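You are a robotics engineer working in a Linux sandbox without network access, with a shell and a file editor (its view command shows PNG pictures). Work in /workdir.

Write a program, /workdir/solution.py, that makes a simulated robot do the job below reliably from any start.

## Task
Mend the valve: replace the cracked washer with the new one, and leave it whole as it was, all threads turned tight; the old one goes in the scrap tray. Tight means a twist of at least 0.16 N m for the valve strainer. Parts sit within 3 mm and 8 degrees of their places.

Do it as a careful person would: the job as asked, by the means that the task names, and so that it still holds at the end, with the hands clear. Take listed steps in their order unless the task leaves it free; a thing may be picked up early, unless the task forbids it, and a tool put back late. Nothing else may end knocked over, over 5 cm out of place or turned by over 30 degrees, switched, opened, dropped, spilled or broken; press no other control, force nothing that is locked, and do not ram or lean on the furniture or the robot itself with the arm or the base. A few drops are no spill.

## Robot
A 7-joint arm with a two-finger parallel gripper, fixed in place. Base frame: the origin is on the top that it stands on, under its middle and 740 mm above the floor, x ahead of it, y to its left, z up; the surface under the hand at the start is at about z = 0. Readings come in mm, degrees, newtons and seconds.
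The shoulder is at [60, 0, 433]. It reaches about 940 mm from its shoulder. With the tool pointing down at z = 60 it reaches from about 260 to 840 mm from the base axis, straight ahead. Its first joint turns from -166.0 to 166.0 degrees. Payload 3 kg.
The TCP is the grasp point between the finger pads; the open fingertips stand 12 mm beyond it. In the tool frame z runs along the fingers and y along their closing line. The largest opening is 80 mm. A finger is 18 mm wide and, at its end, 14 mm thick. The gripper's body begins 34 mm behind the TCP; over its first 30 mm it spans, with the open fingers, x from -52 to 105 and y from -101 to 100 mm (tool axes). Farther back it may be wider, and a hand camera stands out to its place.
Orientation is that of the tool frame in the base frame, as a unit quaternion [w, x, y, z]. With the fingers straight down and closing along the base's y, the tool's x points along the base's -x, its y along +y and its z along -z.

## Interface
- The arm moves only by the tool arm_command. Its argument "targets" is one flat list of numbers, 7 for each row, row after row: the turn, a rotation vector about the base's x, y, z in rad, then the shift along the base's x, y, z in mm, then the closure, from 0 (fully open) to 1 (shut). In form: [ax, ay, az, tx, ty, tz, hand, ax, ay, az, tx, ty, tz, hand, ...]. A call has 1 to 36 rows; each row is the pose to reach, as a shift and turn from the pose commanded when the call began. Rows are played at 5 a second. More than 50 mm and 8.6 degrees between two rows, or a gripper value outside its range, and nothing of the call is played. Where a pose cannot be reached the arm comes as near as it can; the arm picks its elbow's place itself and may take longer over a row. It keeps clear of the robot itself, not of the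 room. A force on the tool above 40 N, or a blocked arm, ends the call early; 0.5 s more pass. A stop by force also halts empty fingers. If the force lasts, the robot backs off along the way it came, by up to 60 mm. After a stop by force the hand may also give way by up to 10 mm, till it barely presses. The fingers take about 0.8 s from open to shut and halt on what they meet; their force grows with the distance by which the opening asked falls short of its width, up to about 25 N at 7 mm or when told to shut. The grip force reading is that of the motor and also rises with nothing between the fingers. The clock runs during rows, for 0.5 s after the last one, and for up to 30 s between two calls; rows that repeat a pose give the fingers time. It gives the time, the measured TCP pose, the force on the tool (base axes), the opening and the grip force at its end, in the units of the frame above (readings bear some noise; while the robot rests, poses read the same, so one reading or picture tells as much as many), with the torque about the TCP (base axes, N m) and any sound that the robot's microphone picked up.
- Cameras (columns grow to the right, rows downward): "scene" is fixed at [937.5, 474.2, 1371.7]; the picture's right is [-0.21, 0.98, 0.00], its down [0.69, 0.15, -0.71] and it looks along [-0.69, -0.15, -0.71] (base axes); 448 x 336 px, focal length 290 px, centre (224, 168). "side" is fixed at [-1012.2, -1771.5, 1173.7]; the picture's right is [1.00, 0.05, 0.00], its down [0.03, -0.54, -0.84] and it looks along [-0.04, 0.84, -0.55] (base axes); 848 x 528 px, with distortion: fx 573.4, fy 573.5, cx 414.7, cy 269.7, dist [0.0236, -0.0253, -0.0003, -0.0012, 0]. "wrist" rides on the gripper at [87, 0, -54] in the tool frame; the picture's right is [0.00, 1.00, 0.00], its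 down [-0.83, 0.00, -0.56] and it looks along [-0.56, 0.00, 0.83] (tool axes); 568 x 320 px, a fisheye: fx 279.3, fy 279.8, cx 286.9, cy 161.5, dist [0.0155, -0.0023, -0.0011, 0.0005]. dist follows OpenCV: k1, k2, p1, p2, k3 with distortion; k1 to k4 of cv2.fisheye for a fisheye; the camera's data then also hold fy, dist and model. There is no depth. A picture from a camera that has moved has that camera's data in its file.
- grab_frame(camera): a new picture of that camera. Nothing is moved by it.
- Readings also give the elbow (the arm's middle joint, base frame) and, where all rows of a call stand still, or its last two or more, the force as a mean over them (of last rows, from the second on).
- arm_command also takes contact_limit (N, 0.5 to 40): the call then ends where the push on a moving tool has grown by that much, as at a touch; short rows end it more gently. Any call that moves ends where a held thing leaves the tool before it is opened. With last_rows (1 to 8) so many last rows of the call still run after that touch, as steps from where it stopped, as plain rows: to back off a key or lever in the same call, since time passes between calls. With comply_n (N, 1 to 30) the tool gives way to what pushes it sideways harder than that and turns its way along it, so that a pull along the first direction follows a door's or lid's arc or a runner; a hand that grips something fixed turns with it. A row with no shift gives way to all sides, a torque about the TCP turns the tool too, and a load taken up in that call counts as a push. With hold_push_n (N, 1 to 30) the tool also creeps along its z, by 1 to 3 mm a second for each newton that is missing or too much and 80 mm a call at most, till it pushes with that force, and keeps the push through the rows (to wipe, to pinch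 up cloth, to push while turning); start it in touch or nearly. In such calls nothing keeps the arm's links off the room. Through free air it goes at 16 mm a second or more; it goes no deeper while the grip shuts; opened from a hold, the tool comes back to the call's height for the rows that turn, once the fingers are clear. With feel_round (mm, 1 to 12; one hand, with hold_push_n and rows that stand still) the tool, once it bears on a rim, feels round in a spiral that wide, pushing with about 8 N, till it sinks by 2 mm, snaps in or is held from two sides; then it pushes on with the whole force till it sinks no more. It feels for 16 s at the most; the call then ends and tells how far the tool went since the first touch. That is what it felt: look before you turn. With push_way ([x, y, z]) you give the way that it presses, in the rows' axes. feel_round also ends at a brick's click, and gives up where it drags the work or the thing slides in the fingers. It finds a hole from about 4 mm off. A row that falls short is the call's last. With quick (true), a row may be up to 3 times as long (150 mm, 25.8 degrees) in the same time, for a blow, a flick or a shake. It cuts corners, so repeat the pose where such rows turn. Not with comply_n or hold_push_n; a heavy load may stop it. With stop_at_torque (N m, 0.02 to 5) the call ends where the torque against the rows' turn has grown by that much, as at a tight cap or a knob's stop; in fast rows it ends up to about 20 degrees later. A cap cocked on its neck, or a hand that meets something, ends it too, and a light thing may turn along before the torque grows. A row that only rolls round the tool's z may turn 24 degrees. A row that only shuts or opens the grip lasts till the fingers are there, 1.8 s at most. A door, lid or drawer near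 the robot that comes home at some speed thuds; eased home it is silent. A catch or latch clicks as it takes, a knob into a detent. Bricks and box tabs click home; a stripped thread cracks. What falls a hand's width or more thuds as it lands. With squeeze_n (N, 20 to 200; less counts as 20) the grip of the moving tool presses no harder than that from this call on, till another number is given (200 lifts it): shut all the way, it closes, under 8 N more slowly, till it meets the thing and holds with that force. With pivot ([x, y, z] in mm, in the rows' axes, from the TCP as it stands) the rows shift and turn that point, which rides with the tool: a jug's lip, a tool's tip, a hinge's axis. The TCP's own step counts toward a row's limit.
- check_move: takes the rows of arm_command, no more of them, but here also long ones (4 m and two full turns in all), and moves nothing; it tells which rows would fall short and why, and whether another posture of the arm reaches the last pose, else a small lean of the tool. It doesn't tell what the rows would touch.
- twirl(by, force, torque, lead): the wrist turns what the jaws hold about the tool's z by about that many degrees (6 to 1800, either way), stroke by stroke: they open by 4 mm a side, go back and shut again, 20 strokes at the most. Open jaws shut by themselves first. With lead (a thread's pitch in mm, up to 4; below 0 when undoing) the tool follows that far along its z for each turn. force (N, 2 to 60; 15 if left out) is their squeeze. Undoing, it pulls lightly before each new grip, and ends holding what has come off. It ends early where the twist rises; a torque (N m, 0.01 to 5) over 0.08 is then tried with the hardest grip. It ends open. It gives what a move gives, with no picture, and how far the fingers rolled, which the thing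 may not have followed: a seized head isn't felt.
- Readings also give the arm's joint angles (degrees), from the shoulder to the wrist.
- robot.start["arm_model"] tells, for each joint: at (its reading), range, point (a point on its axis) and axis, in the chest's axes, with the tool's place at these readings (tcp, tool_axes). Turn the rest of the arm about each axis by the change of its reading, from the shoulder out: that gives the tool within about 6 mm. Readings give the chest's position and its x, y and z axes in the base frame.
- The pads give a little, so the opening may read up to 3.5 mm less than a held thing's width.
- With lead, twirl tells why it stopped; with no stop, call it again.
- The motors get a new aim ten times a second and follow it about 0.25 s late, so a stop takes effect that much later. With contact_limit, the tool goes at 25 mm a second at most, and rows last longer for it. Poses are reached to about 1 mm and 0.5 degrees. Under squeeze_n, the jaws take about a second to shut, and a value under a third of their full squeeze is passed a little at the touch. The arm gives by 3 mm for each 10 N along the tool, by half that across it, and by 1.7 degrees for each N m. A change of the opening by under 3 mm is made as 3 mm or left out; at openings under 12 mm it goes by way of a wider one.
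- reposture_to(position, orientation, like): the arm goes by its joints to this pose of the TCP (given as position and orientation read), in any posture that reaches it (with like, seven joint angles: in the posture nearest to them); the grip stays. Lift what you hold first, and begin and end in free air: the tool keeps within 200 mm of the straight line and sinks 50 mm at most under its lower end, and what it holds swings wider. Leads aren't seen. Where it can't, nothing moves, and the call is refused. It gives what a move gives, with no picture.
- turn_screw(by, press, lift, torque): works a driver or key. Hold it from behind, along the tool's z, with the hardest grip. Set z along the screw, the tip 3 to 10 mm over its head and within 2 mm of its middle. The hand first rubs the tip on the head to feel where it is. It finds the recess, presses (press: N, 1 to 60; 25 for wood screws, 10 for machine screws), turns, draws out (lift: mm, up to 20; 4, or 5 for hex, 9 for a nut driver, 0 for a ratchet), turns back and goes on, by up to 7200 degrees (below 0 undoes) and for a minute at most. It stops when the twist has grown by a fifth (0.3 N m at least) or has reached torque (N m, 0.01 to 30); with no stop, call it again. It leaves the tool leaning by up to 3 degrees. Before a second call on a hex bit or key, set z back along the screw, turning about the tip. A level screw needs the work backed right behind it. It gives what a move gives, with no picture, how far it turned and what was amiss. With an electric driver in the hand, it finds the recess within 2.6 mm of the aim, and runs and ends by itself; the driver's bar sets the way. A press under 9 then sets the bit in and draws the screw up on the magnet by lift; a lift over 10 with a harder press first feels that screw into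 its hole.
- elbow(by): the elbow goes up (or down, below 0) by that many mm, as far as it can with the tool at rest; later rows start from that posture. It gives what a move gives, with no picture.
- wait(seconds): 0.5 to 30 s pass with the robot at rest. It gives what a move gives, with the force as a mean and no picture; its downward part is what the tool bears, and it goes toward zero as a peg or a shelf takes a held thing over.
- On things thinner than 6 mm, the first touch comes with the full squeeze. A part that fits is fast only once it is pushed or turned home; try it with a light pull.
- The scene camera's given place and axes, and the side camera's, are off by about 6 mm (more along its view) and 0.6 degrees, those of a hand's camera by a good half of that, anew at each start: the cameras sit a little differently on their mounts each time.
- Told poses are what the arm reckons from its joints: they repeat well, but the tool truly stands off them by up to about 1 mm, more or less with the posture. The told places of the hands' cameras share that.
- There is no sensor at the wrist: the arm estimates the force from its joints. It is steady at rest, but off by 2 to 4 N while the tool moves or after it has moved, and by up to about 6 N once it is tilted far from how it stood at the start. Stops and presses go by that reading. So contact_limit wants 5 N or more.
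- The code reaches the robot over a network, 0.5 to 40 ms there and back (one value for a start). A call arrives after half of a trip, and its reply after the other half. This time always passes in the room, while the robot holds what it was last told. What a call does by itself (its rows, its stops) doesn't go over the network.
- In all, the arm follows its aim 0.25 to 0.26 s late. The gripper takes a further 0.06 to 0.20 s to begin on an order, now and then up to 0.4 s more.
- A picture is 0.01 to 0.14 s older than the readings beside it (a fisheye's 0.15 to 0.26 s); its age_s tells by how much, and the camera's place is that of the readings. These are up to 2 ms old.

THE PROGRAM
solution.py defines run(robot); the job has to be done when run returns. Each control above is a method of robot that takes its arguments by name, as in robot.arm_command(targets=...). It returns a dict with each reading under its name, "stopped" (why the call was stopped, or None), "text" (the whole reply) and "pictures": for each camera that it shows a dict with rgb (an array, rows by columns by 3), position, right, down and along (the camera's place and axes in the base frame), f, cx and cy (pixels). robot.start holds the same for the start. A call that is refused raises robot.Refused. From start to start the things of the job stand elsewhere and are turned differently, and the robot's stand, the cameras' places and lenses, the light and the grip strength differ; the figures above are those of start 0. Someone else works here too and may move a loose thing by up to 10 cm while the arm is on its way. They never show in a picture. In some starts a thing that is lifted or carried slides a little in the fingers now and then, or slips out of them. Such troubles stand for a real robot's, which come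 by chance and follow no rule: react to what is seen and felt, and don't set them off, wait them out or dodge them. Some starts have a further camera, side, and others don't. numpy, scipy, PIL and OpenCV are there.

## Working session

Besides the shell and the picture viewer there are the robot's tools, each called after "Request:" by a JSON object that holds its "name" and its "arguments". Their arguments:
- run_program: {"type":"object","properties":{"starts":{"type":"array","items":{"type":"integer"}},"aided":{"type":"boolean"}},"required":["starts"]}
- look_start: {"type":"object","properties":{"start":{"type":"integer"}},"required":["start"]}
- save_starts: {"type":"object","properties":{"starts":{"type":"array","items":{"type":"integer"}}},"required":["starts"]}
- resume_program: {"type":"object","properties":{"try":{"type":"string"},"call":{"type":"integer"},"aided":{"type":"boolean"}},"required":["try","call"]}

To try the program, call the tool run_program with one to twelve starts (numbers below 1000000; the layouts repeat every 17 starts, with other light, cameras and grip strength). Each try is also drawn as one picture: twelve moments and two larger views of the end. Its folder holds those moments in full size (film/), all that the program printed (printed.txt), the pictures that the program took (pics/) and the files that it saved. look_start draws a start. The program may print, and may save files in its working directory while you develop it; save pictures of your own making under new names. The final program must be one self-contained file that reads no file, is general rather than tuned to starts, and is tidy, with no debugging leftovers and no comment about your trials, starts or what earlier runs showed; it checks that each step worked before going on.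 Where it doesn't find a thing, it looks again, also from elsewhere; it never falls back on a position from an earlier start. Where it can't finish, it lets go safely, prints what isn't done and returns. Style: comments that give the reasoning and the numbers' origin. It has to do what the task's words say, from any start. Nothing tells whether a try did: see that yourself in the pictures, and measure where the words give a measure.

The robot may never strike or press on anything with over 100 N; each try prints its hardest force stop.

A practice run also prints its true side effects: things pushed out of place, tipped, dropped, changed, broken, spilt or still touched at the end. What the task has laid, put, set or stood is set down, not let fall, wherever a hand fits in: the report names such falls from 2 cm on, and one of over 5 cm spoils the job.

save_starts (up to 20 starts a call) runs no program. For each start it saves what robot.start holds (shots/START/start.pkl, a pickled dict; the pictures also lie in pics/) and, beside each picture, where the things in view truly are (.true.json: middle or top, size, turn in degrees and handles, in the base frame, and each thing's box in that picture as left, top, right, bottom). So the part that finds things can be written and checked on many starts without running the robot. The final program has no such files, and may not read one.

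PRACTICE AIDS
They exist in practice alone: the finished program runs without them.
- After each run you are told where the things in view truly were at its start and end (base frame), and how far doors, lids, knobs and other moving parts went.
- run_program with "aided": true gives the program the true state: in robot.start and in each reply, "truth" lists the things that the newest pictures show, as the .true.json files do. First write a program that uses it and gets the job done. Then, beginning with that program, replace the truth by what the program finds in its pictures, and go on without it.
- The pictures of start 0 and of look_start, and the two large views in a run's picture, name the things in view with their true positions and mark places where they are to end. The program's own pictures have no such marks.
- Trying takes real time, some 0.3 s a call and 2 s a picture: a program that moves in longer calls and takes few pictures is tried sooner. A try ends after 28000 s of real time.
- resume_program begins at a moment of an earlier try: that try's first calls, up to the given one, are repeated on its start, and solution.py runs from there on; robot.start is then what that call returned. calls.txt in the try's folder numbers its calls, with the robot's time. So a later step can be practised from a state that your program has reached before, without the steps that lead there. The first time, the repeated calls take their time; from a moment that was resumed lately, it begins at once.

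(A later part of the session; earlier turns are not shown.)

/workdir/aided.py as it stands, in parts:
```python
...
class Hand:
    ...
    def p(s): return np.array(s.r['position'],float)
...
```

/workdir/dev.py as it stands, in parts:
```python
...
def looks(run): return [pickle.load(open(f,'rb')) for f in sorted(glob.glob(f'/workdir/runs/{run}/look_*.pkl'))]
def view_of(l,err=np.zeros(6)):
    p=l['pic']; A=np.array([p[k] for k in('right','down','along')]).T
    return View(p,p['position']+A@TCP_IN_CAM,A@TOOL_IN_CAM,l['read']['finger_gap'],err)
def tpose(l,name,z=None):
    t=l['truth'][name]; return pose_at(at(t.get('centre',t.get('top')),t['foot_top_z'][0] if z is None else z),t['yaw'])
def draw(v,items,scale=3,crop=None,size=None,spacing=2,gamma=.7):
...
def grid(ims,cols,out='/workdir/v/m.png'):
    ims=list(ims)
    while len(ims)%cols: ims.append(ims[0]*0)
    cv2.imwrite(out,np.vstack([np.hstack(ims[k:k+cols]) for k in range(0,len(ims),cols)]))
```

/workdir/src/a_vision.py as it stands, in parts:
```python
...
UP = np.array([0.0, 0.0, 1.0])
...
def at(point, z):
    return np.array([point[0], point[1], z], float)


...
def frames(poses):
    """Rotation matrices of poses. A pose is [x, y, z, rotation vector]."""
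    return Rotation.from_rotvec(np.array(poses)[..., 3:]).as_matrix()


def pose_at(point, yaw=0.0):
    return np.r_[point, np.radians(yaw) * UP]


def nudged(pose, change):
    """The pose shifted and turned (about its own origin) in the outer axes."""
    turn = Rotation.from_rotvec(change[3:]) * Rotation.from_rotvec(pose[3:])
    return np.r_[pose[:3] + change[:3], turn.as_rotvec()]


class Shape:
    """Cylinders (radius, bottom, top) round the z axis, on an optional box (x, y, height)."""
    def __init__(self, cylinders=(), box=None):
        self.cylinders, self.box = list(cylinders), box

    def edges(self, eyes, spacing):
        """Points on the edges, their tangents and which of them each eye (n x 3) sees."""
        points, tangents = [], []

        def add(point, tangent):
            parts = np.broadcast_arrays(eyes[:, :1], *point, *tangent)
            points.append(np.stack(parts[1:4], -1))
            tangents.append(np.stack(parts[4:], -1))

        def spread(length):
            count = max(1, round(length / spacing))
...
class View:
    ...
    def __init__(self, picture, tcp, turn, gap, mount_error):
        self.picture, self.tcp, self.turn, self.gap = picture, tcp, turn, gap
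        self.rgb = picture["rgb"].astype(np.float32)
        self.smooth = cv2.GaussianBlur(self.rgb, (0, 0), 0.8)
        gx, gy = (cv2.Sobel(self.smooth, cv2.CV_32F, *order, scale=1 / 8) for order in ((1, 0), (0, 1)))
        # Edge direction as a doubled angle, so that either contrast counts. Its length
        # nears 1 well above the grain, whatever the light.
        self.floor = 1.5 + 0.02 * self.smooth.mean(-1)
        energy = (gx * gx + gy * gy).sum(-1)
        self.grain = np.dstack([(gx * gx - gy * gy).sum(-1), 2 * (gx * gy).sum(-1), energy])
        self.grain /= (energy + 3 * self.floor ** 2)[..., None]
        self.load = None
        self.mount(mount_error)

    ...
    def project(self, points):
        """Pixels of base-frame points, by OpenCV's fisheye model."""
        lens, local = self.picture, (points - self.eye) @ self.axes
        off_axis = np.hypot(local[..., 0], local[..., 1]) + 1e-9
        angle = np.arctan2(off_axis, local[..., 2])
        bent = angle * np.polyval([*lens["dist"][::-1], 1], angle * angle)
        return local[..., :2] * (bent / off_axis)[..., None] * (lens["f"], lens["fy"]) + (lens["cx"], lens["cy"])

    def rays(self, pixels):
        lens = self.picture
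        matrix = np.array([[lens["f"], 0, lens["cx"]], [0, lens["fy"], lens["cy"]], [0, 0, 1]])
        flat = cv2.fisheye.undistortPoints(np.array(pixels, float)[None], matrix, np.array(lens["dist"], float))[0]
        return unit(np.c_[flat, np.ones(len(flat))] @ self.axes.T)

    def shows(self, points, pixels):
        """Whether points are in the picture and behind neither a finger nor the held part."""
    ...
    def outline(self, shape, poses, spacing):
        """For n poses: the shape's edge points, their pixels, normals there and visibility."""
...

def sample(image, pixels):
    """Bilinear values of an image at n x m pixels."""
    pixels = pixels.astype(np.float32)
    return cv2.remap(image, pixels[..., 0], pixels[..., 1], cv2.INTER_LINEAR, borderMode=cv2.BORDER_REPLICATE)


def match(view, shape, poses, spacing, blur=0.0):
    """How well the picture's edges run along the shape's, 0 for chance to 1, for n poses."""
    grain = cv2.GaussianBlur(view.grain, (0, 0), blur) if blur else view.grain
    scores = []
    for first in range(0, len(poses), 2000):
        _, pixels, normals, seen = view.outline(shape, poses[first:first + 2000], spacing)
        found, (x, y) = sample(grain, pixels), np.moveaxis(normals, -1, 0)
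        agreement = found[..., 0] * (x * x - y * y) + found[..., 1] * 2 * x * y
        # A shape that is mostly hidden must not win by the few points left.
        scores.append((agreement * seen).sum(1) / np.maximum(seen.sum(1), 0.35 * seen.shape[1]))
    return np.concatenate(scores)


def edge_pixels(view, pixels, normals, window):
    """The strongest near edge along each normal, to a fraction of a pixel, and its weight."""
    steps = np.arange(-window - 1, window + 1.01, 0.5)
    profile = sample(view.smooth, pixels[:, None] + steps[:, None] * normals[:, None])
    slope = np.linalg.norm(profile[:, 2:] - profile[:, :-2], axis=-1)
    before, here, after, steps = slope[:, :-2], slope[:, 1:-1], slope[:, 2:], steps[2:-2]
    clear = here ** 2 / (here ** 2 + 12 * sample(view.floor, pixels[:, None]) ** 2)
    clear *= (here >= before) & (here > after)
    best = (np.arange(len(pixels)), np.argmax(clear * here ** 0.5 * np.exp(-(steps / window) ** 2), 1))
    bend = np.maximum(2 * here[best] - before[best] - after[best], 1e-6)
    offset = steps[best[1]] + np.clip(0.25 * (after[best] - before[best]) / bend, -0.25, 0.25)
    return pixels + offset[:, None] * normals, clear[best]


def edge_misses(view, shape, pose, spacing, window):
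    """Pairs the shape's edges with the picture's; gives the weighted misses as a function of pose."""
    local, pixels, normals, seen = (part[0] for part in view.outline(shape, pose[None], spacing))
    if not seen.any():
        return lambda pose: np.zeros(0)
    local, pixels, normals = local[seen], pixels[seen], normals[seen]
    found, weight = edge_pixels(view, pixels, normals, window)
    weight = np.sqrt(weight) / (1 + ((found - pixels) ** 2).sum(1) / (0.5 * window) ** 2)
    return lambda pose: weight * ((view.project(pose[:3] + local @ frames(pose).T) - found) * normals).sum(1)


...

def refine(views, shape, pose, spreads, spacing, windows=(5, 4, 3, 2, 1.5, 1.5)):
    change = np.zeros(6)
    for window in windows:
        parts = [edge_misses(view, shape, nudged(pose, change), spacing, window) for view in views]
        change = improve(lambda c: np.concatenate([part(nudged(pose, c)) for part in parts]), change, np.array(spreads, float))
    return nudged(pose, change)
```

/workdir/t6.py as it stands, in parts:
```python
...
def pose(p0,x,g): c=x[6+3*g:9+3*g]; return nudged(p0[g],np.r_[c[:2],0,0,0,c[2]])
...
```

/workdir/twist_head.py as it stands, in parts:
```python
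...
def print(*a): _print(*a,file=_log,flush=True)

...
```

```bash
cd /workdir && python - <<'E'
import re
s=open('src/a_vision.py').read()
old=s[s.index('def match('):s.index('def edge_pixels')]
new='''def match(view, shape, poses, shifts=np.zeros((1, 3)), coarse=False):
    """How well the picture's edges run along the shape's, from 0 (chance) to 1.

    Gives n x m scores for n poses, each moved by m shifts so small that the outline keeps its form.
    """
    spacing = shape.size / 8 if coarse else shape.size / 24
    _, pixels, normals, seen = view.outline(shape, poses, spacing)
    middles = shape.middle(poses)[:, None]
    pixels = pixels[:, None] + (view.project(middles + shifts) - view.project(middles))[:, :, None]
    found = sample(view.coarse if coarse else view.fine, pixels.reshape(len(poses), -1, 2)).reshape(pixels.shape)
    x, y = np.moveaxis(normals * seen[..., None], -1, 0)
    agreement = np.einsum("nmki,nki->nm", found, np.stack([x * x - y * y, 2 * x * y], -1))
    # A shape that is mostly hidden must not win by the few points that are left.
    return agreement / np.maximum(seen.sum(1), 0.35 * seen.shape[1])[:, None]


'''
s=s.replace(old,new)
old=s[s.index("        self.grain = np.dstack"):s.index("        self.load = None")]
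new='''        self.fine = np.dstack([(gx * gx - gy * gy).sum(-1), 2 * (gx * gy).sum(-1)])
        self.fine /= (energy + 3 * self.floor ** 2)[..., None]
        self.coarse = cv2.GaussianBlur(self.fine, (0, 0), 1.2)
'''
s=s.replace(old,new)
s=s.replace('''        self.cylinders, self.box = list(cylinders), box
''','''        self.cylinders, self.box = list(cylinders), box
        self.height = max([top for _, _, top in cylinders] + ([box[2]] if box else []))
        self.size = box[0] if box else max(self.height, 2 * max(cylinders)[0])

    def middle(self, poses):
        return poses[..., :3] + self.height / 2 * frames(poses)[..., 2]

    def depth(self, tilt):
        """How far the lowest point lies under the origin when the axis leans by tilt degrees."""
        sine, cosine = abs(np.sin(np.radians(tilt))), np.cos(np.radians(tilt))
        return max(radius * sine - z * cosine for radius, *ends in self.cylinders for z in ends)
''')
s=s.replace("def edge_misses(view, shape, pose, spacing, window):","def edge_misses(view, shape, pose, window):").replace("view.outline(shape, pose[None], spacing))","view.outline(shape, pose[None], min(shape.size / 24, 2.5)))")
s=s.replace("spreads, spacing, windows","spreads, windows").replace("nudged(pose, change), spacing, window)","nudged(pose, change), window)")
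open('src/a_vision.py','w').write(s)
E
cat > src/b_things.py <<'E'


def raised(shape, z):
    return [(radius, bottom + z, top + z) for radius, bottom, top in shape.cylinders]


PLATE = (119.4, 99.1, 18.7)
STEM_TOP = 124.5
WASHER = Shape([(16.5, 0, 9), (4, 0, 0), (4, 9, 9)])
POPPET = Shape([(17.5, 0, 3.9), (8.5, 3.9, 15.9), (4, 0, 0), (4, 15.9, 15.9)])
SPRING = Shape([(7, 0, 25), (5.4, 0, 0), (5.4, 25, 25)] + [(7, z, z) for z in (5, 10, 15, 20)])
STRAINER = Shape([(25.8, 0, 13.2), (25.2, 13.2, 70.2), (22, 73.2, 73.2), (23, 0, 0)])
CLOSED = Shape(raised(STRAINER, 57.7), PLATE)
DISH = Shape(box=(140, 130, 10))
TRAY = Shape(box=(110, 110, 25))


def square_grid(reach, step):
    steps = step * np.arange(-round(reach / step), round(reach / step) + 1)
    return np.array([(x, y, 0) for x in steps for y in steps])


def colour(view, shape, pose):
    _, pixels, _, seen = view.outline(shape, pose[None], shape.size / 24)
    if not seen.any():
        return np.ones(3)
    inside = 0.75 * pixels[seen] + 0.25 * view.project(shape.middle(pose))
    return np.median(sample(view.smooth, inside[None])[0], 0) + 3


def candidates(view, shape, tilts, centre, reach, floor, count=6):
    cell = 12 * np.linalg.norm(view.eye - centre) / view.picture["f"]
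    places, shifts = at(centre, 0) + square_grid(reach, cell), square_grid(0.4 * cell, 0.2 * cell)
    places[:, 2] = floor(places)
    places = places[view.shows(places, view.project(places))]
    scores, poses = [], []
    for tilt in tilts if len(places) else ():
        for yaw in range(0, 180, 8) if shape.box else range(0, 360, 12) if tilt % 180 else (0,):
            turn = Rotation.from_euler("ZY", [yaw, tilt], degrees=True).as_rotvec()
            tried = np.c_[places + (shape.depth(tilt) if tilt else 0) * UP, np.tile(turn, (len(places), 1))]
            score = match(view, shape, tried, shifts, coarse=True)
            tried[:, :3] += shifts[score.argmax(1)]
            scores.extend(score.max(1))
            poses.extend(tried)
    best = []
    for index in np.argsort(scores)[::-1][:200]:
        if len(best) < count and all(np.linalg.norm(poses[index][:3] - pose[:3]) > shape.size / 6 for pose in best):
            best.append(poses[index])
    return best
E
cat > t7.py <<'E'
from dev import *
for s in range(8):
    L=looks(f'010_start{s}')
    for l in L[:3]:
        v=view_of(l); r=v.rays([[284,160]])[0]; c=v.eye-r*v.eye[2]/r[2]
        for nm,sh in (('foot valve',CLOSED),('valve parts dish',DISH),('scrap tray',TRAY)):
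            t=time.time(); C=candidates(v,sh,(0,),c,500,lambda p:0,4); t1=time.time()-t
            C=[refine([v],sh,p,[5,5,3,0,0,.1],(4,3,2)) for p in C]; S=[match(v,sh,p[None])[0,0] for p in C]
            tp=tpose(L[2],nm)
            o=np.argsort(S)[::-1]
            good=[i for i in o if np.linalg.norm(C[i][:2]-tp[:2])<20]; bad=[i for i in o if np.linalg.norm(C[i][:2]-tp[:2])>40]
            print(s,l['tag'][:7],nm[-5:],f'{t1:.1f}','|',*[f'{S[i]:.2f} {colour(v,sh,C[i]).astype(int)}' for i in good[:1]],'| bad',*[f'{S[i]:.2f} {colour(v,sh,C[i]).astype(int)}' for i in bad[:1]])
E
export OMP_NUM_THREADS=1; time python t7.py
```

```text
0 survey0 valve 3.4 | 0.75 [76 73 66] | bad 0.36 [59 49 41]
0 survey0  dish 0.7 | 0.94 [ 45  67 112] | bad 0.69 [158  91  56]
0 survey0  tray 0.8 | 0.75 [28 29 28] | bad 0.73 [158  90  54]
0 survey1 valve 3.4 | 0.75 [97 98 91] | bad 0.47 [106  60  36]
0 survey1  dish 0.8 | 0.95 [ 53  86 147] | bad 0.70 [46 49 49]
0 survey1  tray 0.8 | 0.88 [29 29 29] | bad 0.80 [119  69  43]
0 over valve 4.3 | 0.78 [89 86 77] | bad 0.34 [46 49 54]
0 over  dish 0.9 | 0.94 [ 45  68 115] | bad 0.77 [29 30 30]
0 over  tray 1.0 | 0.77 [39 39 38] | bad 0.68 [ 45  68 114]
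1 survey0 valve 3.6 | 0.71 [86 82 77] | bad 0.42 [78 50 33]
1 survey0  dish 0.8 | 0.93 [ 36  62 115] | bad 0.88 [115  59  36]
1 survey0  tray 0.9 | 0.97 [40 38 37] | bad 0.86 [ 36  61 114]
1 survey1 valve 3.3 | 0.80 [95 88 83] | bad 0.36 [ 40  64 116]
1 survey1  dish 0.7 | | bad 0.73 [126 113 104]
1 survey1  tray 0.8 | 0.98 [44 43 44] | bad 0.82 [ 41  67 124]
1 over valve 4.5 | 0.76 [81 77 72] | bad 0.42 [ 41  63 116]
1 over  dish 1.0 | 0.95 [ 43  67 125] | bad 0.82 [109  60  37]
1 over  tray 1.1 | 0.94 [40 39 39] | bad 0.80 [122 101  72]
2 survey0 valve 3.4 | 0.66 [110 112 114] | bad 0.37 [106 109 109]
2 survey0  dish 0.8 | 0.89 [ 84 129 213] | bad 0.74 [61 36 27]
2 survey0  tray 0.8 | 0.97 [74 77 82] | bad 0.87 [ 88 131 216]
2 survey1 valve 3.3 | 0.61 [107 109 111] | bad 0.43 [90 92 94]
2 survey1  dish 0.7 | | bad 0.83 [187 187 171]
2 survey1  tray 0.8 | | bad 0.85 [187 186 171]
2 over valve 4.3 | 0.79 [124 128 128] | bad 0.38 [ 91 134 217]
2 over  dish 0.9 | 0.96 [ 89 134 219] | bad 0.85 [53 58 63]
2 over  tray 0.9 | 0.98 [54 57 60] | bad 0.83 [193 196 194]
3 survey0 valve 3.4 | 0.72 [115 110 103] | bad 0.49 [156  91  58]
3 survey0  dish 0.8 | 0.96 [ 67 109 186] | bad 0.87 [53 54 57]
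3 survey0  tray 0.9 | | bad 0.94 [ 68 110 189]
3 survey1 valve 3.7 | 0.68 [109 109 102] | bad 0.39 [220 217 207]
3 survey1  dish 0.8 | 0.96 [ 77 115 190] | bad 0.85 [54 56 57]
3 survey1  tray 0.8 | 0.95 [49 48 49] | bad 0.88 [142  79  48]
3 over valve 4.6 | 0.75 [120 117 110] | bad 0.36 [127 104  91]
3 over  dish 1.0 | 0.96 [ 71 113 190] | bad 0.68 [76 80 85]
3 over  tray 1.1 | 0.88 [38 37 38] | bad 0.86 [ 71 113 191]
4 survey0 valve 3.2 | 0.75 [75 72 72] | bad 0.38 [72 41 27]
4 survey0  dish 0.7 | 0.92 [35 56 97] | bad 0.63 [98 89 77]
4 survey0  tray 1.0 | 0.91 [34 33 34] | bad 0.79 [85 47 28]
4 survey1 valve 3.3 | 0.64 [70 69 69] | bad 0.33 [30 38 67]
4 survey1  dish 0.7 | 0.91 [34 52 90] | bad 0.68 [22 22 24]
4 survey1  tray 0.7 | 0.85 [22 21 22] | bad 0.77 [21 22 24]
4 over valve 4.2 | 0.68 [81 77 73] | bad 0.36 [144 135 112]
4 over  dish 0.9 | 0.94 [ 41  65 115] | bad 0.77 [28 30 31]
4 over  tray 1.0 | 0.80 [23 22 23] | bad 0.85 [ 39  63 112]
5 survey0 valve 3.2 | 0.70 [62 61 55] | bad 0.42 [42 49 79]
5 survey0  dish 0.8 | 0.89 [41 59 93] | bad 0.83 [36 39 40]
5 survey0  tray 0.8 | 0.75 [25 25 25] | bad 0.78 [41 58 92]
5 survey1 valve 3.3 | 0.72 [98 97 94] | bad 0.35 [ 45  67 111]
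5 survey1  dish 0.7 | 0.91 [ 46  71 119] | bad 0.74 [27 28 27]
5 survey1  tray 0.8 | 0.97 [50 51 52] | bad 0.81 [131  75  45]
5 over valve 4.2 | 0.80 [85 83 76] | bad 0.32 [73 66 55]
5 over  dish 1.0 | 0.93 [ 50  77 128] | bad 0.77 [25 26 25]
5 over  tray 1.0 | 0.92 [39 40 40] | bad 0.64 [56 55 50]
6 survey0 valve 3.4 | 0.69 [91 87 79] | bad 0.33 [ 53  81 133]
6 survey0  dish 0.7 | 0.91 [ 45  66 109] | bad 0.68 [154  86  51]
6 survey0  tray 0.8 | 0.98 [52 51 51] | bad 0.74 [165  92  54]
6 survey1 valve 3.4 | 0.73 [88 84 79] | bad 0.37 [ 54  92 153]
6 survey1  dish 0.7 | 0.90 [ 41  64 107] | bad 0.60 [126 118 106]
6 survey1  tray 0.8 | 0.84 [55 54 53] | bad 0.66 [46 41 37]
6 over valve 4.4 | 0.76 [87 83 75] | bad 0.37 [124  85  62]
6 over  dish 1.0 | 0.91 [ 48  71 120] | bad 0.71 [27 27 27]
6 over  tray 1.0 | 0.94 [50 48 48] | bad 0.76 [93 79 54]
7 survey0 valve 3.4 | 0.75 [80 80 77] | bad 0.42 [63 48 16]
7 survey0  dish 0.8 | 0.92 [ 55  79 130] | bad 0.72 [100  58  35]
7 survey0  tray 0.8 | 0.95 [41 41 41] | bad 0.70 [101  59  36]
7 survey1 valve 3.5 | 0.74 [84 81 73] | bad 0.39 [49 48 45]
7 survey1  dish 0.8 | 0.91 [ 60  84 134] | bad 0.62 [40 39 36]
7 survey1  tray 0.8 | 0.92 [41 41 41] | bad 0.79 [ 62  87 138]
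7 over valve 4.2 | 0.81 [116 114 109] | bad 0.46 [148 143 132]
7 over  dish 0.9 | 0.95 [ 64 100 172] | bad 0.80 [116 112 102]
7 over  tray 1.0 | 0.93 [49 49 49] | bad 0.89 [ 65 102 173]
real	2m12.679s
user	2m11.440s
sys	0m16.333s
```

```bash
cd /workdir && cat > t8.py <<'E'
from dev import *
X=pickle.load(open('errs.pkl','rb'))
SH={'valve strainer':(STRAINER,(0,90,180)),'valve spring':(SPRING,(0,90)),'valve poppet':(POPPET,(0,127,180)),'new washer':(WASHER,(0,90)),'cracked washer':(WASHER,(0,90))}
ims=[]
for nm,(sh,tilts) in SH.items():
  for s in range(8):
    L=looks(f'010_start{s}')
    for l in [l for l in L if l['tag'] in('put '+nm,'lost2 '+nm)][:2 if 'new' not in nm else 1]:
        v=view_of(l,X[s][6:]); tp=tpose(l,nm)
        t=time.time(); C=candidates(v,sh,tilts,tp[:3]+[3,-4,0],60,lambda p:tp[2],6); t1=time.time()-t
        C=[refine([v],sh,p,[2,2,.3,.01,.01,.1],(3,2,1.5,1.5)) for p in C]; S=[match(v,sh,p[None])[0,0] for p in C]
        o=np.argsort(S)[::-1]
        g=lambda p:np.linalg.norm(p[:2]-tp[:2])<2.5 and frames(p)[2,2]>.9
        good=[i for i in o if g(C[i])]; bad=[i for i in o if not g(C[i])]
        print(s,l['tag'][:4],nm[-8:],f'{t1:.1f}','|',*[f'{S[i]:.2f} {colour(v,sh,C[i]).astype(int)} {(C[i]-tp)[:3]}' for i in good[:1]],'| bad',*[f'{S[i]:.2f} {colour(v,sh,C[i]).astype(int)} {(C[i]-tp)[:2].round()} {frames(C[i])[2,2]:.1f}' for i in bad[:1]])
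        if 'spring' in nm: ims+= [draw(v,[(sh,C[o[0]])],5,size=(44,64),spacing=1.5)]
grid(ims,8)
E
export OMP_NUM_THREADS=1; time python t8.py
```

```text
0 put  strainer 1.4 | 0.73 [143 140 125] [-0.41 -0.39  0.09] | bad 0.40 [144 138 124] [ 1. -3.] -1.0
1 put  strainer 1.1 | 0.64 [144 135 121] [-0.1   0.32 -0.34] | bad 0.41 [249 246 244] [3. 4.] -1.0
2 put  strainer 1.0 | 0.62 [147 151 149] [ 2.25  0.17 -0.37] | bad 0.37 [156 160 158] [-0. -1.] -1.0
3 put  strainer 1.1 | 0.72 [142 138 127] [-0.69 -0.75 -0.14] | bad 0.45 [141 139 130] [-2. -1.] -1.0
4 put  strainer 1.0 | 0.67 [104 100  93] [ 0.42  0.45 -0.01] | bad 0.36 [110 103 100] [-0.  1.] -1.0
5 put  strainer 1.1 | 0.62 [144 143 130] [0.47 0.19 0.03] | bad 0.33 [153 151 137] [-0.  0.] -1.0
6 put  strainer 1.0 | 0.73 [152 146 130] [-0.84 -0.19 -0.06] | bad 0.40 [165 159 145] [0. 0.] -1.0
7 put  strainer 1.0 | 0.73 [136 133 123] [-0.3   0.28 -0.11] | bad 0.39 [142 141 125] [-3.  1.] -1.0
0 put  e spring 1.7 | 0.41 [135 135 133] [-1.01 -0.19 -0.07] | bad 0.31 [131 134 132] [-14.  14.] 0.0
1 put  e spring 1.4 | 0.48 [118 117 118] [-0.85 -0.2  -0.15] | bad 0.37 [30 30 29] [63. 33.] 0.0
2 put  e spring 1.6 | 0.46 [116 123 124] [ 0.95 -0.31 -0.04] | bad 0.32 [132 141 146] [25.  4.] 0.0
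3 put  e spring 1.3 | 0.44 [94 91 88] [-2.25 -0.22  0.03] | bad 0.38 [95 93 91] [-6.  3.] 0.0
4 put  e spring 1.5 | 0.57 [108 103 100] [ 0.65 -0.46 -0.21] | bad 0.41 [116 110 105] [-1. 19.] -0.0
5 put  e spring 1.6 | 0.43 [124 126 121] [-0.47  0.08 -0.08] | bad 0.26 [45 44 38] [-37.  49.] 0.0
6 put  e spring 1.6 | 0.48 [128 125 118] [-0.69 -0.36 -0.16] | bad 0.33 [122 120 113] [-3. -5.] 0.0
7 put  e spring 1.1 | 0.43 [94 92 85] [-2.48 -0.17 -0.01] | bad 0.35 [90 88 82] [17.  0.] 0.0
0 put  e poppet 1.4 | 0.83 [159 130  61] [-0.58 -0.15 -0.03] | bad 0.46 [162 132  60] [ 5. -5.] -1.0
1 put  e poppet 1.0 | 0.82 [171 138  62] [-0.23 -0.47 -0.12] | bad 0.54 [99 94 86] [68. 55.] -0.6
2 put  e poppet 1.2 | 0.66 [218 188  89] [ 1.16 -0.72 -0.03] | bad 0.48 [88 85 76] [50. 18.] -0.6
3 put  e poppet 1.2 | 0.83 [133 100  40] [-0.38 -0.32  0.01] | bad 0.54 [119 110  94] [ 61. -28.] -0.6
4 lost e poppet 0.3 | 0.81 [83 62 22] [ 0.29  0.99 -0.04] | bad 0.88 [79 58 21] [ 1. -2.] -1.0
4 put  e poppet 1.4 | 0.74 [109  83  34] [0.33 0.42 0.01] | bad 0.47 [94 75 32] [-1. -9.] -1.0
5 put  e poppet 1.3 | 0.78 [157 126  53] [ 0.34  0.04 -0.09] | bad 0.43 [135 106  47] [-2. -9.] -1.0
6 put  e poppet 1.2 | 0.82 [160 125  53] [ 0.46  0.22 -0.14] | bad 0.41 [146 116  54] [-5. -7.] -1.0
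7 put  e poppet 1.0 | 0.80 [99 75 27] [-0.74  0.82 -0.11] | bad 0.42 [100  75  28] [-10.   2.] -1.0
0 lost w washer 0.2 | 0.93 [101  43  39] [ 0.13  0.3  -0.01] | bad 0.48 [ 48  69 110] [ 58. -16.] -0.0
1 lost w washer 0.2 | 0.95 [119  48  44] [-0.49 -0.04 -0.03] | bad 0.61 [77 71 77] [-59. -33.] 0.0
2 lost w washer 0.2 | 0.95 [189  83  78] [ 0.97 -0.47 -0.03] | bad 0.53 [ 92 129 198] [-56.  15.] -0.0
3 lost w washer 0.2 | 0.95 [165  66  58] [-0.38 -0.25 -0.03] | bad 0.52 [ 76 102 154] [-55.  38.] 0.0
5 lost w washer 0.2 | 0.94 [113  48  43] [ 0.05  0.37 -0.02] | bad 0.54 [58 60 52] [-58. -52.] -0.0
7 lost w washer 0.2 | 0.95 [132  51  44] [-0.16 -0.21 -0.01] | bad 0.54 [ 71  96 146] [-54. -43.] -0.0
0 put  d washer 0.9 | 0.72 [71 70 66] [-0.67 -0.23 -0.01] | bad 0.40 [17 17 17] [30. 38.] -0.0
1 put  d washer 1.0 | 0.80 [126 120 114] [-0.17  0.01 -0.07] | bad 0.38 [105 101  99] [1. 1.] 0.0
2 put  d washer 0.9 | 0.82 [106 110 109] [ 0.71 -0.17 -0.03] | bad 0.34 [105 109 108] [-15.  -3.] -0.0
3 put  d washer 0.8 | 0.81 [90 87 83] [-0.7  -0.19  0.06] | bad 0.39 [89 88 82] [-12.   9.] 0.0
4 put  d washer 1.0 | 0.76 [50 48 45] [0.65 0.66 0.05] | bad 0.29 [74 65 54] [59.  1.] 0.0
5 put  d washer 0.9 | 0.71 [82 81 77] [0.51 0.1  0.  ] | bad 0.34 [76 76 71] [ 1. -6.] -0.0
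6 put  d washer 0.9 | 0.86 [143 138 126] [ 0.47  0.29 -0.1 ] | bad 0.33 [124 119 111] [-5. -4.] -0.0
7 put  d washer 0.8 | 0.77 [59 58 53] [-0.71  1.01 -0.03] | bad 0.38 [29 29 29] [41. 53.] 0.0
real	0m41.762s
user	0m43.271s
sys	0m3.112s
```

View /workdir/v/m.png

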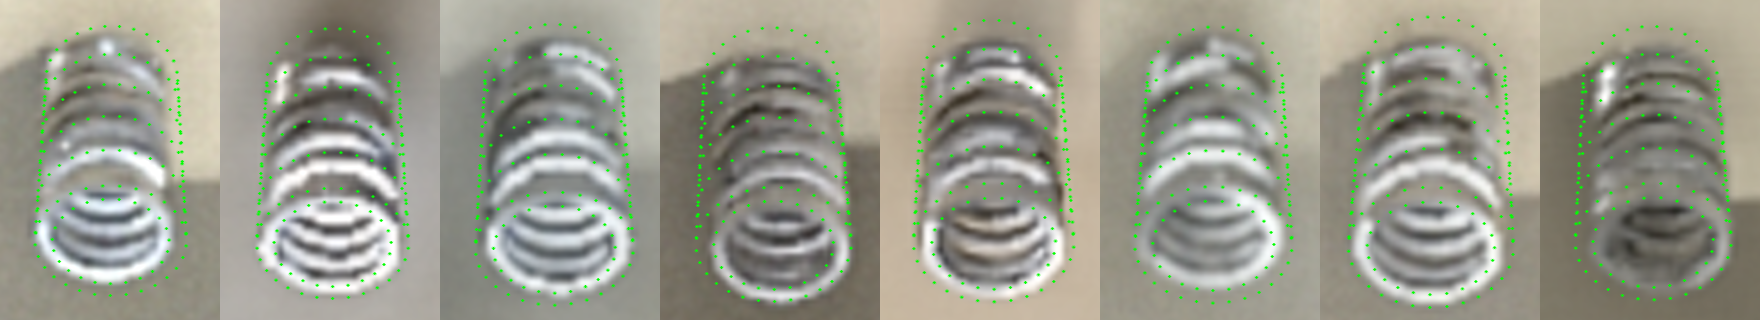

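```bash
cd /workdir && cat > t9.py <<'E'
from dev import *
X=pickle.load(open('errs.pkl','rb'))
nm='valve spring'; D=[]
off={0:(-.55,-.2),1:(-.3,-.2),2:(.9,-.3),3:(-.45,-.45),4:(.4,.5),5:(.3,0),6:(.1,.2),7:(-.5,.6)}
for s in range(8):
    L=looks(f'010_start{s}')
    for i,l in enumerate(L):
        if l['tag']=='put '+nm or l['tag']=='pre '+nm and i>20:
            v=view_of(l,X[s][6:]); tp=tpose(l,nm); tp[:2]+=off[s]; D.append((v,tp))
def mk(r,ri,b,t,zs,solid=True,rr=None):
    rr=rr or r
    return Shape(([(r,b,t)] if solid else [(r,b,b),(r,t,t)])+([(ri,b,b),(ri,t,t)] if ri else [])+[(rr,z,z) for z in zs])
V={'a':mk(6.5,4.9,1,24.3,(5.5,10,15,19.5)),'b':mk(6.5,4.9,1,24.3,(5.5,10,15,19.5),False),'c':mk(6.5,4.9,1,24.3,np.arange(3,23,2.)),'d':mk(6.6,4.7,1,24,np.arange(3,23,2.)),'e':mk(6.3,4.5,1,24,np.arange(3,23,2.)),'f':mk(6.5,0,1,24,np.arange(3,23,2.)),
'g':Shape([(4.7,1,24),(6.5,24,24),(6.5,1,1)]+[(6.3,z,z) for z in np.arange(3,23,2.)]),'h':mk(6.5,4.7,1,24,np.arange(3,23,2.),False),'i':mk(6.5,4.7,1,24,())}
for k,sh in V.items():
    R=[]
    for v,tp in D:
        C=candidates(v,sh,(0,90),tp[:3]+[3,-4,0],25,lambda p:tp[2],6)
        c0=min(C,key=lambda p:np.linalg.norm(p[:3]-tp[:3]))
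        C=[refine([v],sh,p,[2,2,.1,.003,.003,.1],(3,2,1.5,1.5)) for p in C]; S=[match(v,sh,p[None])[0,0] for p in C]
        g=lambda p:np.linalg.norm(p[:2]-tp[:2])<3 and frames(p)[2,2]>.9
        o=np.argsort(S)[::-1]; good=[i for i in o if g(C[i])]; bad=[i for i in o if not g(C[i])]
        sf=square_grid(4,.25); m=match(v,sh,tp[None],sf)[0]
        R.append([S[good[0]] if good else 0,S[bad[0]],*((C[good[0] if good else 0]-tp)[:3]@v.turn)[:2],*((c0-tp)[:3]@v.turn)[:2],*(sf[m.argmax()]@v.turn)[:2],m.max()])
    R=np.array(R); print(k,R.mean(0),R.std(0),(R[:,0]-R[:,1]).min().round(2))
E
export OMP_NUM_THREADS=1; time python t9.py
```

```text
Traceback (most recent call last):
  File "/workdir/t9.py", line 23, in <module>
    sf=square_grid(4,.25); m=match(v,sh,tp[None],sf)[0]
                             ~~~~~^^^^^^^^^^^^^^^^^^
  File "<string>", line 178, in match
  File "<string>", line 166, in sample
cv2.error: OpenCV(4.12.0) /io/opencv/modules/imgproc/src/imgwarp.cpp:1713: error: (-215:Assertion failed) dst.cols < SHRT_MAX && dst.rows < SHRT_MAX && src.cols < SHRT_MAX && src.rows < SHRT_MAX in function 'remap'


real	0m1.249s
user	0m1.098s
sys	0m0.186s
```

```bash
cd /workdir && sed -i 's/sf=square_grid(4,.25); m=match(v,sh,tp\[None\],sf)\[0\]/sf=square_grid(4,.25); m=np.concatenate([match(v,sh,tp[None],q)[0] for q in np.split(sf,33)])/' t9.py; export OMP_NUM_THREADS=1; time python t9.py
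```

```text
a [ 0.53  0.37  0.7  -0.04  0.91 -0.06  0.33  0.03  0.59] [0.17 0.08 1.03 0.23 1.03 0.37 0.43 0.24 0.04] -0.63
b [ 0.39  0.35  0.35 -0.03  0.46 -0.09  0.26  0.1   0.41] [0.05 0.04 0.51 0.24 0.63 0.39 0.57 0.28 0.04] -0.01
c [ 0.51  0.35  0.93 -0.04  1.   -0.07  0.41 -0.03  0.52] [0.04 0.04 1.02 0.25 1.1  0.36 0.81 0.26 0.04] 0.07
d [ 0.5   0.35  0.61 -0.06  0.76 -0.07  0.1  -0.02  0.52] [0.04 0.04 0.82 0.28 0.86 0.37 0.78 0.31 0.04] 0.09
e [ 0.49  0.37  0.94 -0.02  1.   -0.07  0.73  0.07  0.5 ] [0.05 0.06 1.08 0.27 1.1  0.36 1.14 0.32 0.04] 0.02
f [ 0.49  0.39  0.46 -0.15  0.55 -0.17  0.28 -0.04  0.52] [0.09 0.07 0.79 0.45 0.82 0.53 1.26 0.29 0.04] -0.28
g [ 0.32  0.29  0.76 -0.    0.82 -0.01 -0.05  0.08  0.34] [0.04 0.03 1.   0.26 1.04 0.32 0.64 0.26 0.04] -0.03
h [ 0.33  0.35  0.08 -0.03  0.95 -0.07 -0.46  0.12  0.36] [0.04 0.04 1.8  0.29 1.41 0.36 0.92 0.29 0.04] -0.06
i [ 0.62  0.45  0.37 -0.05  0.5  -0.08  0.12 -0.02  0.63] [0.05 0.07 0.67 0.26 0.52 0.38 0.53 0.27 0.05] 0.08
real	0m49.529s
user	0m52.687s
sys	0m1.302s
```

```bash
cd /workdir && python - <<'E'
s=open('src/a_vision.py').read()
old=s[s.index('def sample('):s.index('def match(')]
new='''def sample(image, pixels):
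    """Bilinear values of an image at any array of pixels (remap wants them in short rows)."""
    count, channels = pixels.size // 2, image.shape[2:]
    rows = np.resize(pixels.astype(np.float32), (count // 1024 + 1, 1024, 2))
    values = cv2.remap(image, rows, None, cv2.INTER_LINEAR, borderMode=cv2.BORDER_REPLICATE)
    return values.reshape(-1, *channels)[:count].reshape(pixels.shape[:-1] + channels)


'''
s=s.replace(old,new).replace("pixels.reshape(len(poses), -1, 2)).reshape(pixels.shape)","pixels)")
open('src/a_vision.py','w').write(s)
s=open('src/b_things.py').read()
s=s.replace("SPRING = Shape([(7, 0, 25), (5.4, 0, 0), (5.4, 25, 25)] + [(7, z, z) for z in (5, 10, 15, 20)])","SPRING = Shape([(6.5, 1, 24), (4.7, 1, 1), (4.7, 24, 24)])")
open('src/b_things.py','w').write(s)
E
cat > t10.py <<'E'
from dev import *
X=pickle.load(open('errs.pkl','rb'))
SH={'valve spring':(SPRING,18),'valve poppet':(POPPET,17.5),'cracked washer':(WASHER,16),'new washer':(WASHER,15),'valve strainer':(STRAINER,55)}
def valve(n):
    c=[[(16,75.6,75.6)],raised(WASHER,75.6)[:1],raised(WASHER,75.6)[:1]+raised(POPPET,84.7)[:2],raised(WASHER,75.6)[:1]+raised(POPPET,84.7)[:2]+raised(SPRING,100.6)][n]
    return Shape(c+[(3.5,c[-1][2],123.5),(2.6,124.5,124.5)],PLATE)
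N={'valve spring':2,'valve poppet':1,'cracked washer':0,'new washer':0,'valve strainer':3}
ims=[]
for nm,(sh,g) in SH.items():
  for s in range(8):
    L=looks(f'010_start{s}'); out=''
    for l in [l for l in L if l['tag'] in('got '+nm,'lifted '+nm,'low '+nm,'hover '+nm)][:3]:
        v=view_of(l,X[s][6:]); p=pose_at(v.tcp-g*UP)
        sf=square_grid(3,.3); p[:3]+=sf[match(v,sh,p[None],sf)[0].argmax()]
        a=(p[:3]-v.tcp)@v.turn
        p=refine([v],sh,p,[1,1,0,0,0,0],(2,1.5,1.5)); q=refine([v],sh,p,[1,1,1,.03,.03,0],(2,1.5,1.5,1.5))
        b=(p[:3]-v.tcp)@v.turn; c=(q[:3]-p[:3])@v.turn
        out+=f" |{l['tag'][:3]} {match(v,sh,p[None])[0,0]:.2f} x {a[0]:4.1f} {b[0]:4.1f} y {b[1]:4.1f} fr {c[0]:4.1f} {c[2]:4.1f} {np.degrees(q[3:]@v.turn)[1]:4.1f}"
        if l['tag'][:3]=='lif' and nm!='new washer' or l['tag'][:3]=='hov':
            v.load=(sh,p); vs=valve(N[nm]); vp=refine([v],vs,tpose(l,'foot valve'),[2,2,0,0,0,.05])
            tip=refine([v],Shape(vs.cylinders[-2:]),vp,[1,1,0,0,0,0],(2,1.5,1.5))
            out+=f" V {match(v,vs,vp[None])[0,0]:.2f} {((vp-p)[:3]@v.turn)[:2].round(1)} tip {((tip-vp)[:3]@v.turn)[0]:.1f}"
            ims.append(draw(v,[(sh,p),(vs,vp)],2.2,crop=(232,140,110,165)))
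    print(s,nm[-8:],out)
grid(ims[:24],8)
E
export OMP_NUM_THREADS=1; time python t10.py
```

```text
0 e spring  |got 0.73 x  0.9  0.9 y  0.6 fr -0.7  0.5  0.5 |lif 0.73 x  0.9  0.8 y  0.5 fr -0.9  0.7  0.6 V 0.78 [-0.5 -0.4] tip 0.1 |low 0.65 x  0.9  1.0 y  0.4 fr -0.3  0.4  1.2
1 e spring  |got 0.68 x  1.1  0.9 y  0.2 fr -0.9  0.8  1.0 |lif 0.60 x  1.1  0.9 y  0.2 fr -0.5  0.7  1.5 V 0.78 [-0.5 -0.9] tip 0.0 |low 0.69 x  0.9  0.8 y  0.4 fr -0.8  0.8  1.1
2 e spring  |got 0.58 x -0.5 -0.7 y -0.4 fr -0.8  0.5  0.2 |lif 0.56 x -0.5 -0.7 y -0.1 fr -0.3  0.3  1.0 V 0.76 [ 0.3 -0.1] tip 0.0 |low 0.64 x -0.8 -0.8 y  0.0 fr -0.5  0.4  0.6
3 e spring  |got 0.57 x -0.2 -0.4 y  0.1 fr -0.3  0.3  0.5 |lif 0.54 x  0.3 -0.2 y  0.2 fr -0.1 -0.0 -0.1 V 0.75 [ 0.3 -0.6] tip -0.0 |low 0.61 x -0.1  0.0 y  0.2 fr  0.0  0.2  1.3
4 e spring  |got 0.59 x  0.7  0.6 y -0.3 fr -0.8  0.6  0.6 |lif 0.62 x  0.7  0.6 y -0.2 fr -0.2  0.4  1.1 V 0.73 [-0.5  0.3] tip 0.1 |low 0.66 x  0.7  0.5 y  0.0 fr -1.2  0.8  0.8
5 e spring  |got 0.63 x  1.5  1.3 y -0.4 fr -0.7  0.6  0.8 |lif 0.62 x  0.9  1.1 y -0.4 fr -0.2  0.5  1.1 V 0.80 [-1.2  0.4] tip 0.0 |low 0.66 x  1.2  1.1 y -0.4 fr -0.9  0.7  0.7
6 e spring  |got 0.59 x -0.8 -0.7 y  0.3 fr -0.4  0.4  0.8 |lif 0.57 x -0.6 -0.7 y  0.1 fr -0.4  0.4  1.1 V 0.80 [ 0.4 -1.1] tip 0.2 |low 0.59 x -0.6 -0.7 y  0.1 fr -0.7  0.5  0.9
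7 e spring  |got 0.59 x  1.0  0.9 y -0.0 fr -0.6  0.5  0.3 |lif 0.62 x  0.7  0.8 y -0.0 fr -0.2  0.4  1.1 V 0.75 [ 0.4 -0.4] tip 0.1 |low 0.60 x  1.0  1.1 y -0.0 fr -0.0  0.2  1.1
0 e poppet  |got 0.65 x  0.4  0.4 y  0.3 fr -0.0 -0.0 -0.2 |lif 0.80 x  0.2  0.3 y  0.3 fr  0.1 -0.1  0.0 V 0.75 [-0.2 -0.4] tip 0.5 |low 0.84 x  0.3  0.3 y  0.3 fr -0.1  0.0 -0.3
1 e poppet  |got 0.63 x  0.0 -0.0 y  0.2 fr -0.6 -0.1 -2.4 |lif 0.81 x -0.2 -0.1 y  0.2 fr -0.7 -0.1 -2.8 V 0.74 [ 0.5 -0.4] tip 0.5 |low 0.87 x -0.2 -0.1 y  0.2 fr -0.7 -0.0 -3.0
2 e poppet  |got 0.62 x -0.5 -0.4 y -0.4 fr -0.3  0.2 -0.3 |lif 0.80 x -0.5 -0.4 y -0.3 fr -0.3  0.3  0.1 V 0.76 [ 0. -0.] tip 0.4 |low 0.83 x -0.5 -0.4 y -0.4 fr -0.4  0.3 -0.2
3 e poppet  |got 0.64 x -1.0 -0.8 y -0.1 fr  0.4 -0.5 -0.2 |lif 0.86 x -0.8 -0.8 y -0.1 fr  0.4 -0.4 -0.1 V 0.78 [0.5 0.5] tip 0.4 |low 0.81 x -0.8 -0.8 y -0.1 fr  0.4 -0.4 -0.2
4 e poppet  |got 0.70 x  0.7  0.6 y -0.2 fr -0.5  0.5 -0.1 |lif 0.83 x  0.7  0.7 y -0.2 fr -0.6  0.5 -0.3 V 0.71 [-0.6 -0.4] tip 0.5 |got 0.82 x  0.1  0.1 y -0.2 fr -0.4  0.4 -0.0
5 e poppet  |got 0.61 x  1.5  1.3 y -0.3 fr -0.7  0.6 -0.3 |lif 0.79 x  1.5  1.3 y -0.3 fr -0.8  0.7 -0.4 V 0.73 [-1.  -0.1] tip 0.6 |low 0.81 x  1.8  1.4 y -0.4 fr -0.8  0.6 -0.4
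6 e poppet  |got 0.66 x  0.7  0.5 y  0.1 fr -0.8  0.6 -0.5 |lif 0.78 x  0.3  0.5 y  0.1 fr -0.9  0.7 -0.5 V 0.80 [-0.4 -0.5] tip 0.6 |low 0.79 x  0.7  0.5 y  0.2 fr -0.9  0.7 -0.4
7 e poppet  |got 0.60 x  1.0  0.9 y  0.1 fr -0.1  0.1  0.2 |lif 0.80 x  0.7  0.9 y  0.1 fr -0.1  0.1 -0.1 V 0.75 [-0.   0.5] tip 0.2 |low 0.83 x  1.0  0.9 y  0.1 fr -0.1  0.1 -0.0
0 d washer  |got 0.42 x  2.0  1.5 y  0.3 fr -0.8  0.6  0.3 |lif 0.62 x  1.5  1.4 y  0.3 fr -0.6  0.6  0.3 V 0.77 [-1.  -0.3] tip 0.1 |low 0.48 x  1.3  1.4 y  0.3 fr -0.5  0.3  0.1
1 d washer  |got 0.42 x  1.1  0.9 y  0.2 fr -0.8  0.8 -0.0 |lif 0.64 x  1.1  1.0 y  0.2 fr -0.9  0.7 -0.1 V 0.79 [-0.5 -1.4] tip 0.1 |low 0.76 x  1.1  1.0 y  0.3 fr -0.9  0.7 -0.0
2 d washer  |got 0.40 x  0.0  0.0 y  0.2 fr  0.0 -0.1  0.3 |lif 0.68 x -0.2 -0.1 y -0.5 fr -0.7  0.6  0.2 V 0.78 [-0.9  0.5] tip 0.1 |low 0.73 x -0.2 -0.1 y -0.5 fr -0.7  0.5 -0.1
3 d washer  |got 0.52 x  0.7  0.4 y -0.1 fr -0.6  0.6  0.1 |lif 0.68 x  0.7  0.4 y -0.2 fr -0.5  0.5  0.1 V 0.77 [-0.7  0.1] tip -0.1 |low 0.77 x  0.5  0.4 y -0.2 fr -0.3  0.2  0.0
4 d washer  |got 0.50 x  0.1 -0.1 y -0.2 fr -0.4  0.3 -0.2 |lif 0.64 x  0.1 -0.1 y -0.2 fr -0.3  0.2 -0.1 V 0.74 [-0.  0.] tip -0.0 |low 0.76 x  0.1 -0.1 y -0.2 fr -0.2  0.2 -0.2
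5 d washer  |got 0.36 x  1.5  1.2 y -0.4 fr -0.3  0.3  0.0 |lif 0.54 x  1.5  1.3 y -0.4 fr -0.4  0.3  0.2 V 0.78 [-1.3 -0. ] tip 0.1 |low 0.59 x  1.5  1.2 y -0.4 fr -0.4  0.3 -0.2
6 d washer  |got 0.52 x  1.5  1.0 y  0.1 fr -0.9  0.8 -0.1 |lif 0.60 x  0.9  1.0 y -0.1 fr -0.9  0.8 -0.0 V 0.83 [-0.9 -0.8] tip 0.2 |low 0.75 x  1.1  1.0 y  0.0 fr -0.8  0.6 -0.3
7 d washer  |got 0.50 x  1.8  1.7 y -0.1 fr -0.6  0.6  0.4 |lif 0.46 x  1.6  1.7 y  0.0 fr -0.6  0.5  0.2 V 0.76 [-0.7 -0.2] tip 0.1 |low 0.63 x  1.9  1.6 y  0.0 fr -0.6  0.5  0.1
0 w washer  |got 0.72 x  0.3  0.3 y  0.3 fr -0.5  0.4  0.0 |lif 0.74 x  0.3  0.3 y  0.2 fr -0.6  0.5 -0.1 |hov 0.70 x  0.5  0.3 y  0.4 fr -0.7  0.6  0.1 V 0.79 [-0.1 -0.2] tip 0.0
1 w washer 
2 w washer 
3 w washer  |got 0.67 x  0.6  0.8 y  1.2 fr -0.5  0.5  0.3 |lif 0.69 x  1.0  1.1 y  1.2 fr -0.4  0.4  0.2 |hov 0.67 x  1.4  1.6 y  1.2 fr -0.4  0.5  0.3 V 0.41 [-2.3 -1.7] tip 0.1
4 w washer  |got 0.73 x  0.4  0.4 y -0.2 fr -0.5  0.5  0.3 |lif 0.80 x  0.4  0.4 y -0.2 fr -0.6  0.6  0.2 |hov 0.74 x  0.3  0.5 y -0.1 fr -0.7  0.6  0.2 V 0.75 [-0.7  0.2] tip 0.1
5 w washer 
6 w washer  |got 0.71 x  0.0  0.0 y -0.3 fr -0.5  0.4  0.0 |lif 0.76 x  0.0 -0.0 y -0.3 fr -0.5  0.4 -0.2 |hov 0.68 x  0.1  0.1 y -0.1 fr -0.7  0.5 -0.1 V 0.84 [-0.2 -0.5] tip 0.2
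7 w washer 
0 strainer  |got 0.68 x  0.3  0.3 y  0.0 fr  0.3 -0.0  0.3 |lif 0.65 x  0.3  0.2 y -0.0 fr  0.3 -0.2  0.1 V 0.77 [ 0.  -1.2] tip 0.0 |low 0.66 x  0.1  0.2 y  0.4 fr  0.2  0.4  0.4
1 strainer  |got 0.71 x  0.5  0.5 y  0.3 fr -0.2  0.2 -0.1 |lif 0.70 x  0.5  0.5 y  0.3 fr -0.2  0.2 -0.0 V 0.83 [ 1.4 -0. ] tip 0.0 |low 0.65 x  0.4  0.3 y  0.1 fr -0.2  0.3  0.1
2 strainer  |got 0.65 x  0.1  0.1 y -0.6 fr -0.0  0.3  0.2 |lif 0.68 x  0.0  0.1 y -0.5 fr -0.0  0.3  0.2 V 0.81 [0.2 0.6] tip 0.0 |low 0.63 x  0.3  0.3 y -0.4 fr -0.3  0.4  0.1
3 strainer  |got 0.68 x  0.5  0.3 y -0.2 fr  0.1  0.4  0.4 |lif 0.72 x  0.4  0.3 y -0.1 fr  0.1  0.4  0.4 V 0.82 [-0.9 -0. ] tip 0.0 |low 0.65 x  0.9  0.8 y -0.1 fr -0.4  0.5  0.1
4 strainer  |got 0.73 x  0.4  0.3 y -0.3 fr -0.0  0.4  0.3 |lif 0.69 x  0.4  0.4 y -0.2 fr  0.0  0.1  0.1 V 0.77 [ 0.4 -0.3] tip 0.0 |low 0.60 x  0.5  0.4 y -0.2 fr -0.2  0.5  0.2
5 strainer  |got 0.63 x  0.9  0.7 y -0.5 fr -0.1  0.2  0.1 |lif 0.65 x  0.6  0.6 y -0.5 fr -0.2  0.3  0.1 V 0.80 [-0.3 -0.1] tip 0.0 |low 0.58 x  1.0  0.8 y -0.4 fr -0.4  0.4 -0.1
6 strainer  |got 0.53 x  0.8  0.6 y  0.2 fr -0.3  0.5  0.0 |lif 0.53 x  1.2  0.8 y  0.3 fr -0.7  0.7 -0.5 V 0.80 [0.3 0.1] tip 0.0 |low 0.53 x  1.2  0.7 y  0.0 fr -0.8  1.1 -0.2
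7 strainer  |got 0.58 x  1.7  1.5 y -0.0 fr -0.6  0.6 -0.1 |lif 0.67 x  1.7  1.5 y  0.1 fr -0.7  0.6 -0.0 V 0.86 [-1.   0.4] tip 0.0 |low 0.68 x  1.4  1.2 y -0.1 fr -0.5  0.7  0.0
real	0m7.122s
user	0m6.747s
sys	0m0.415s
```

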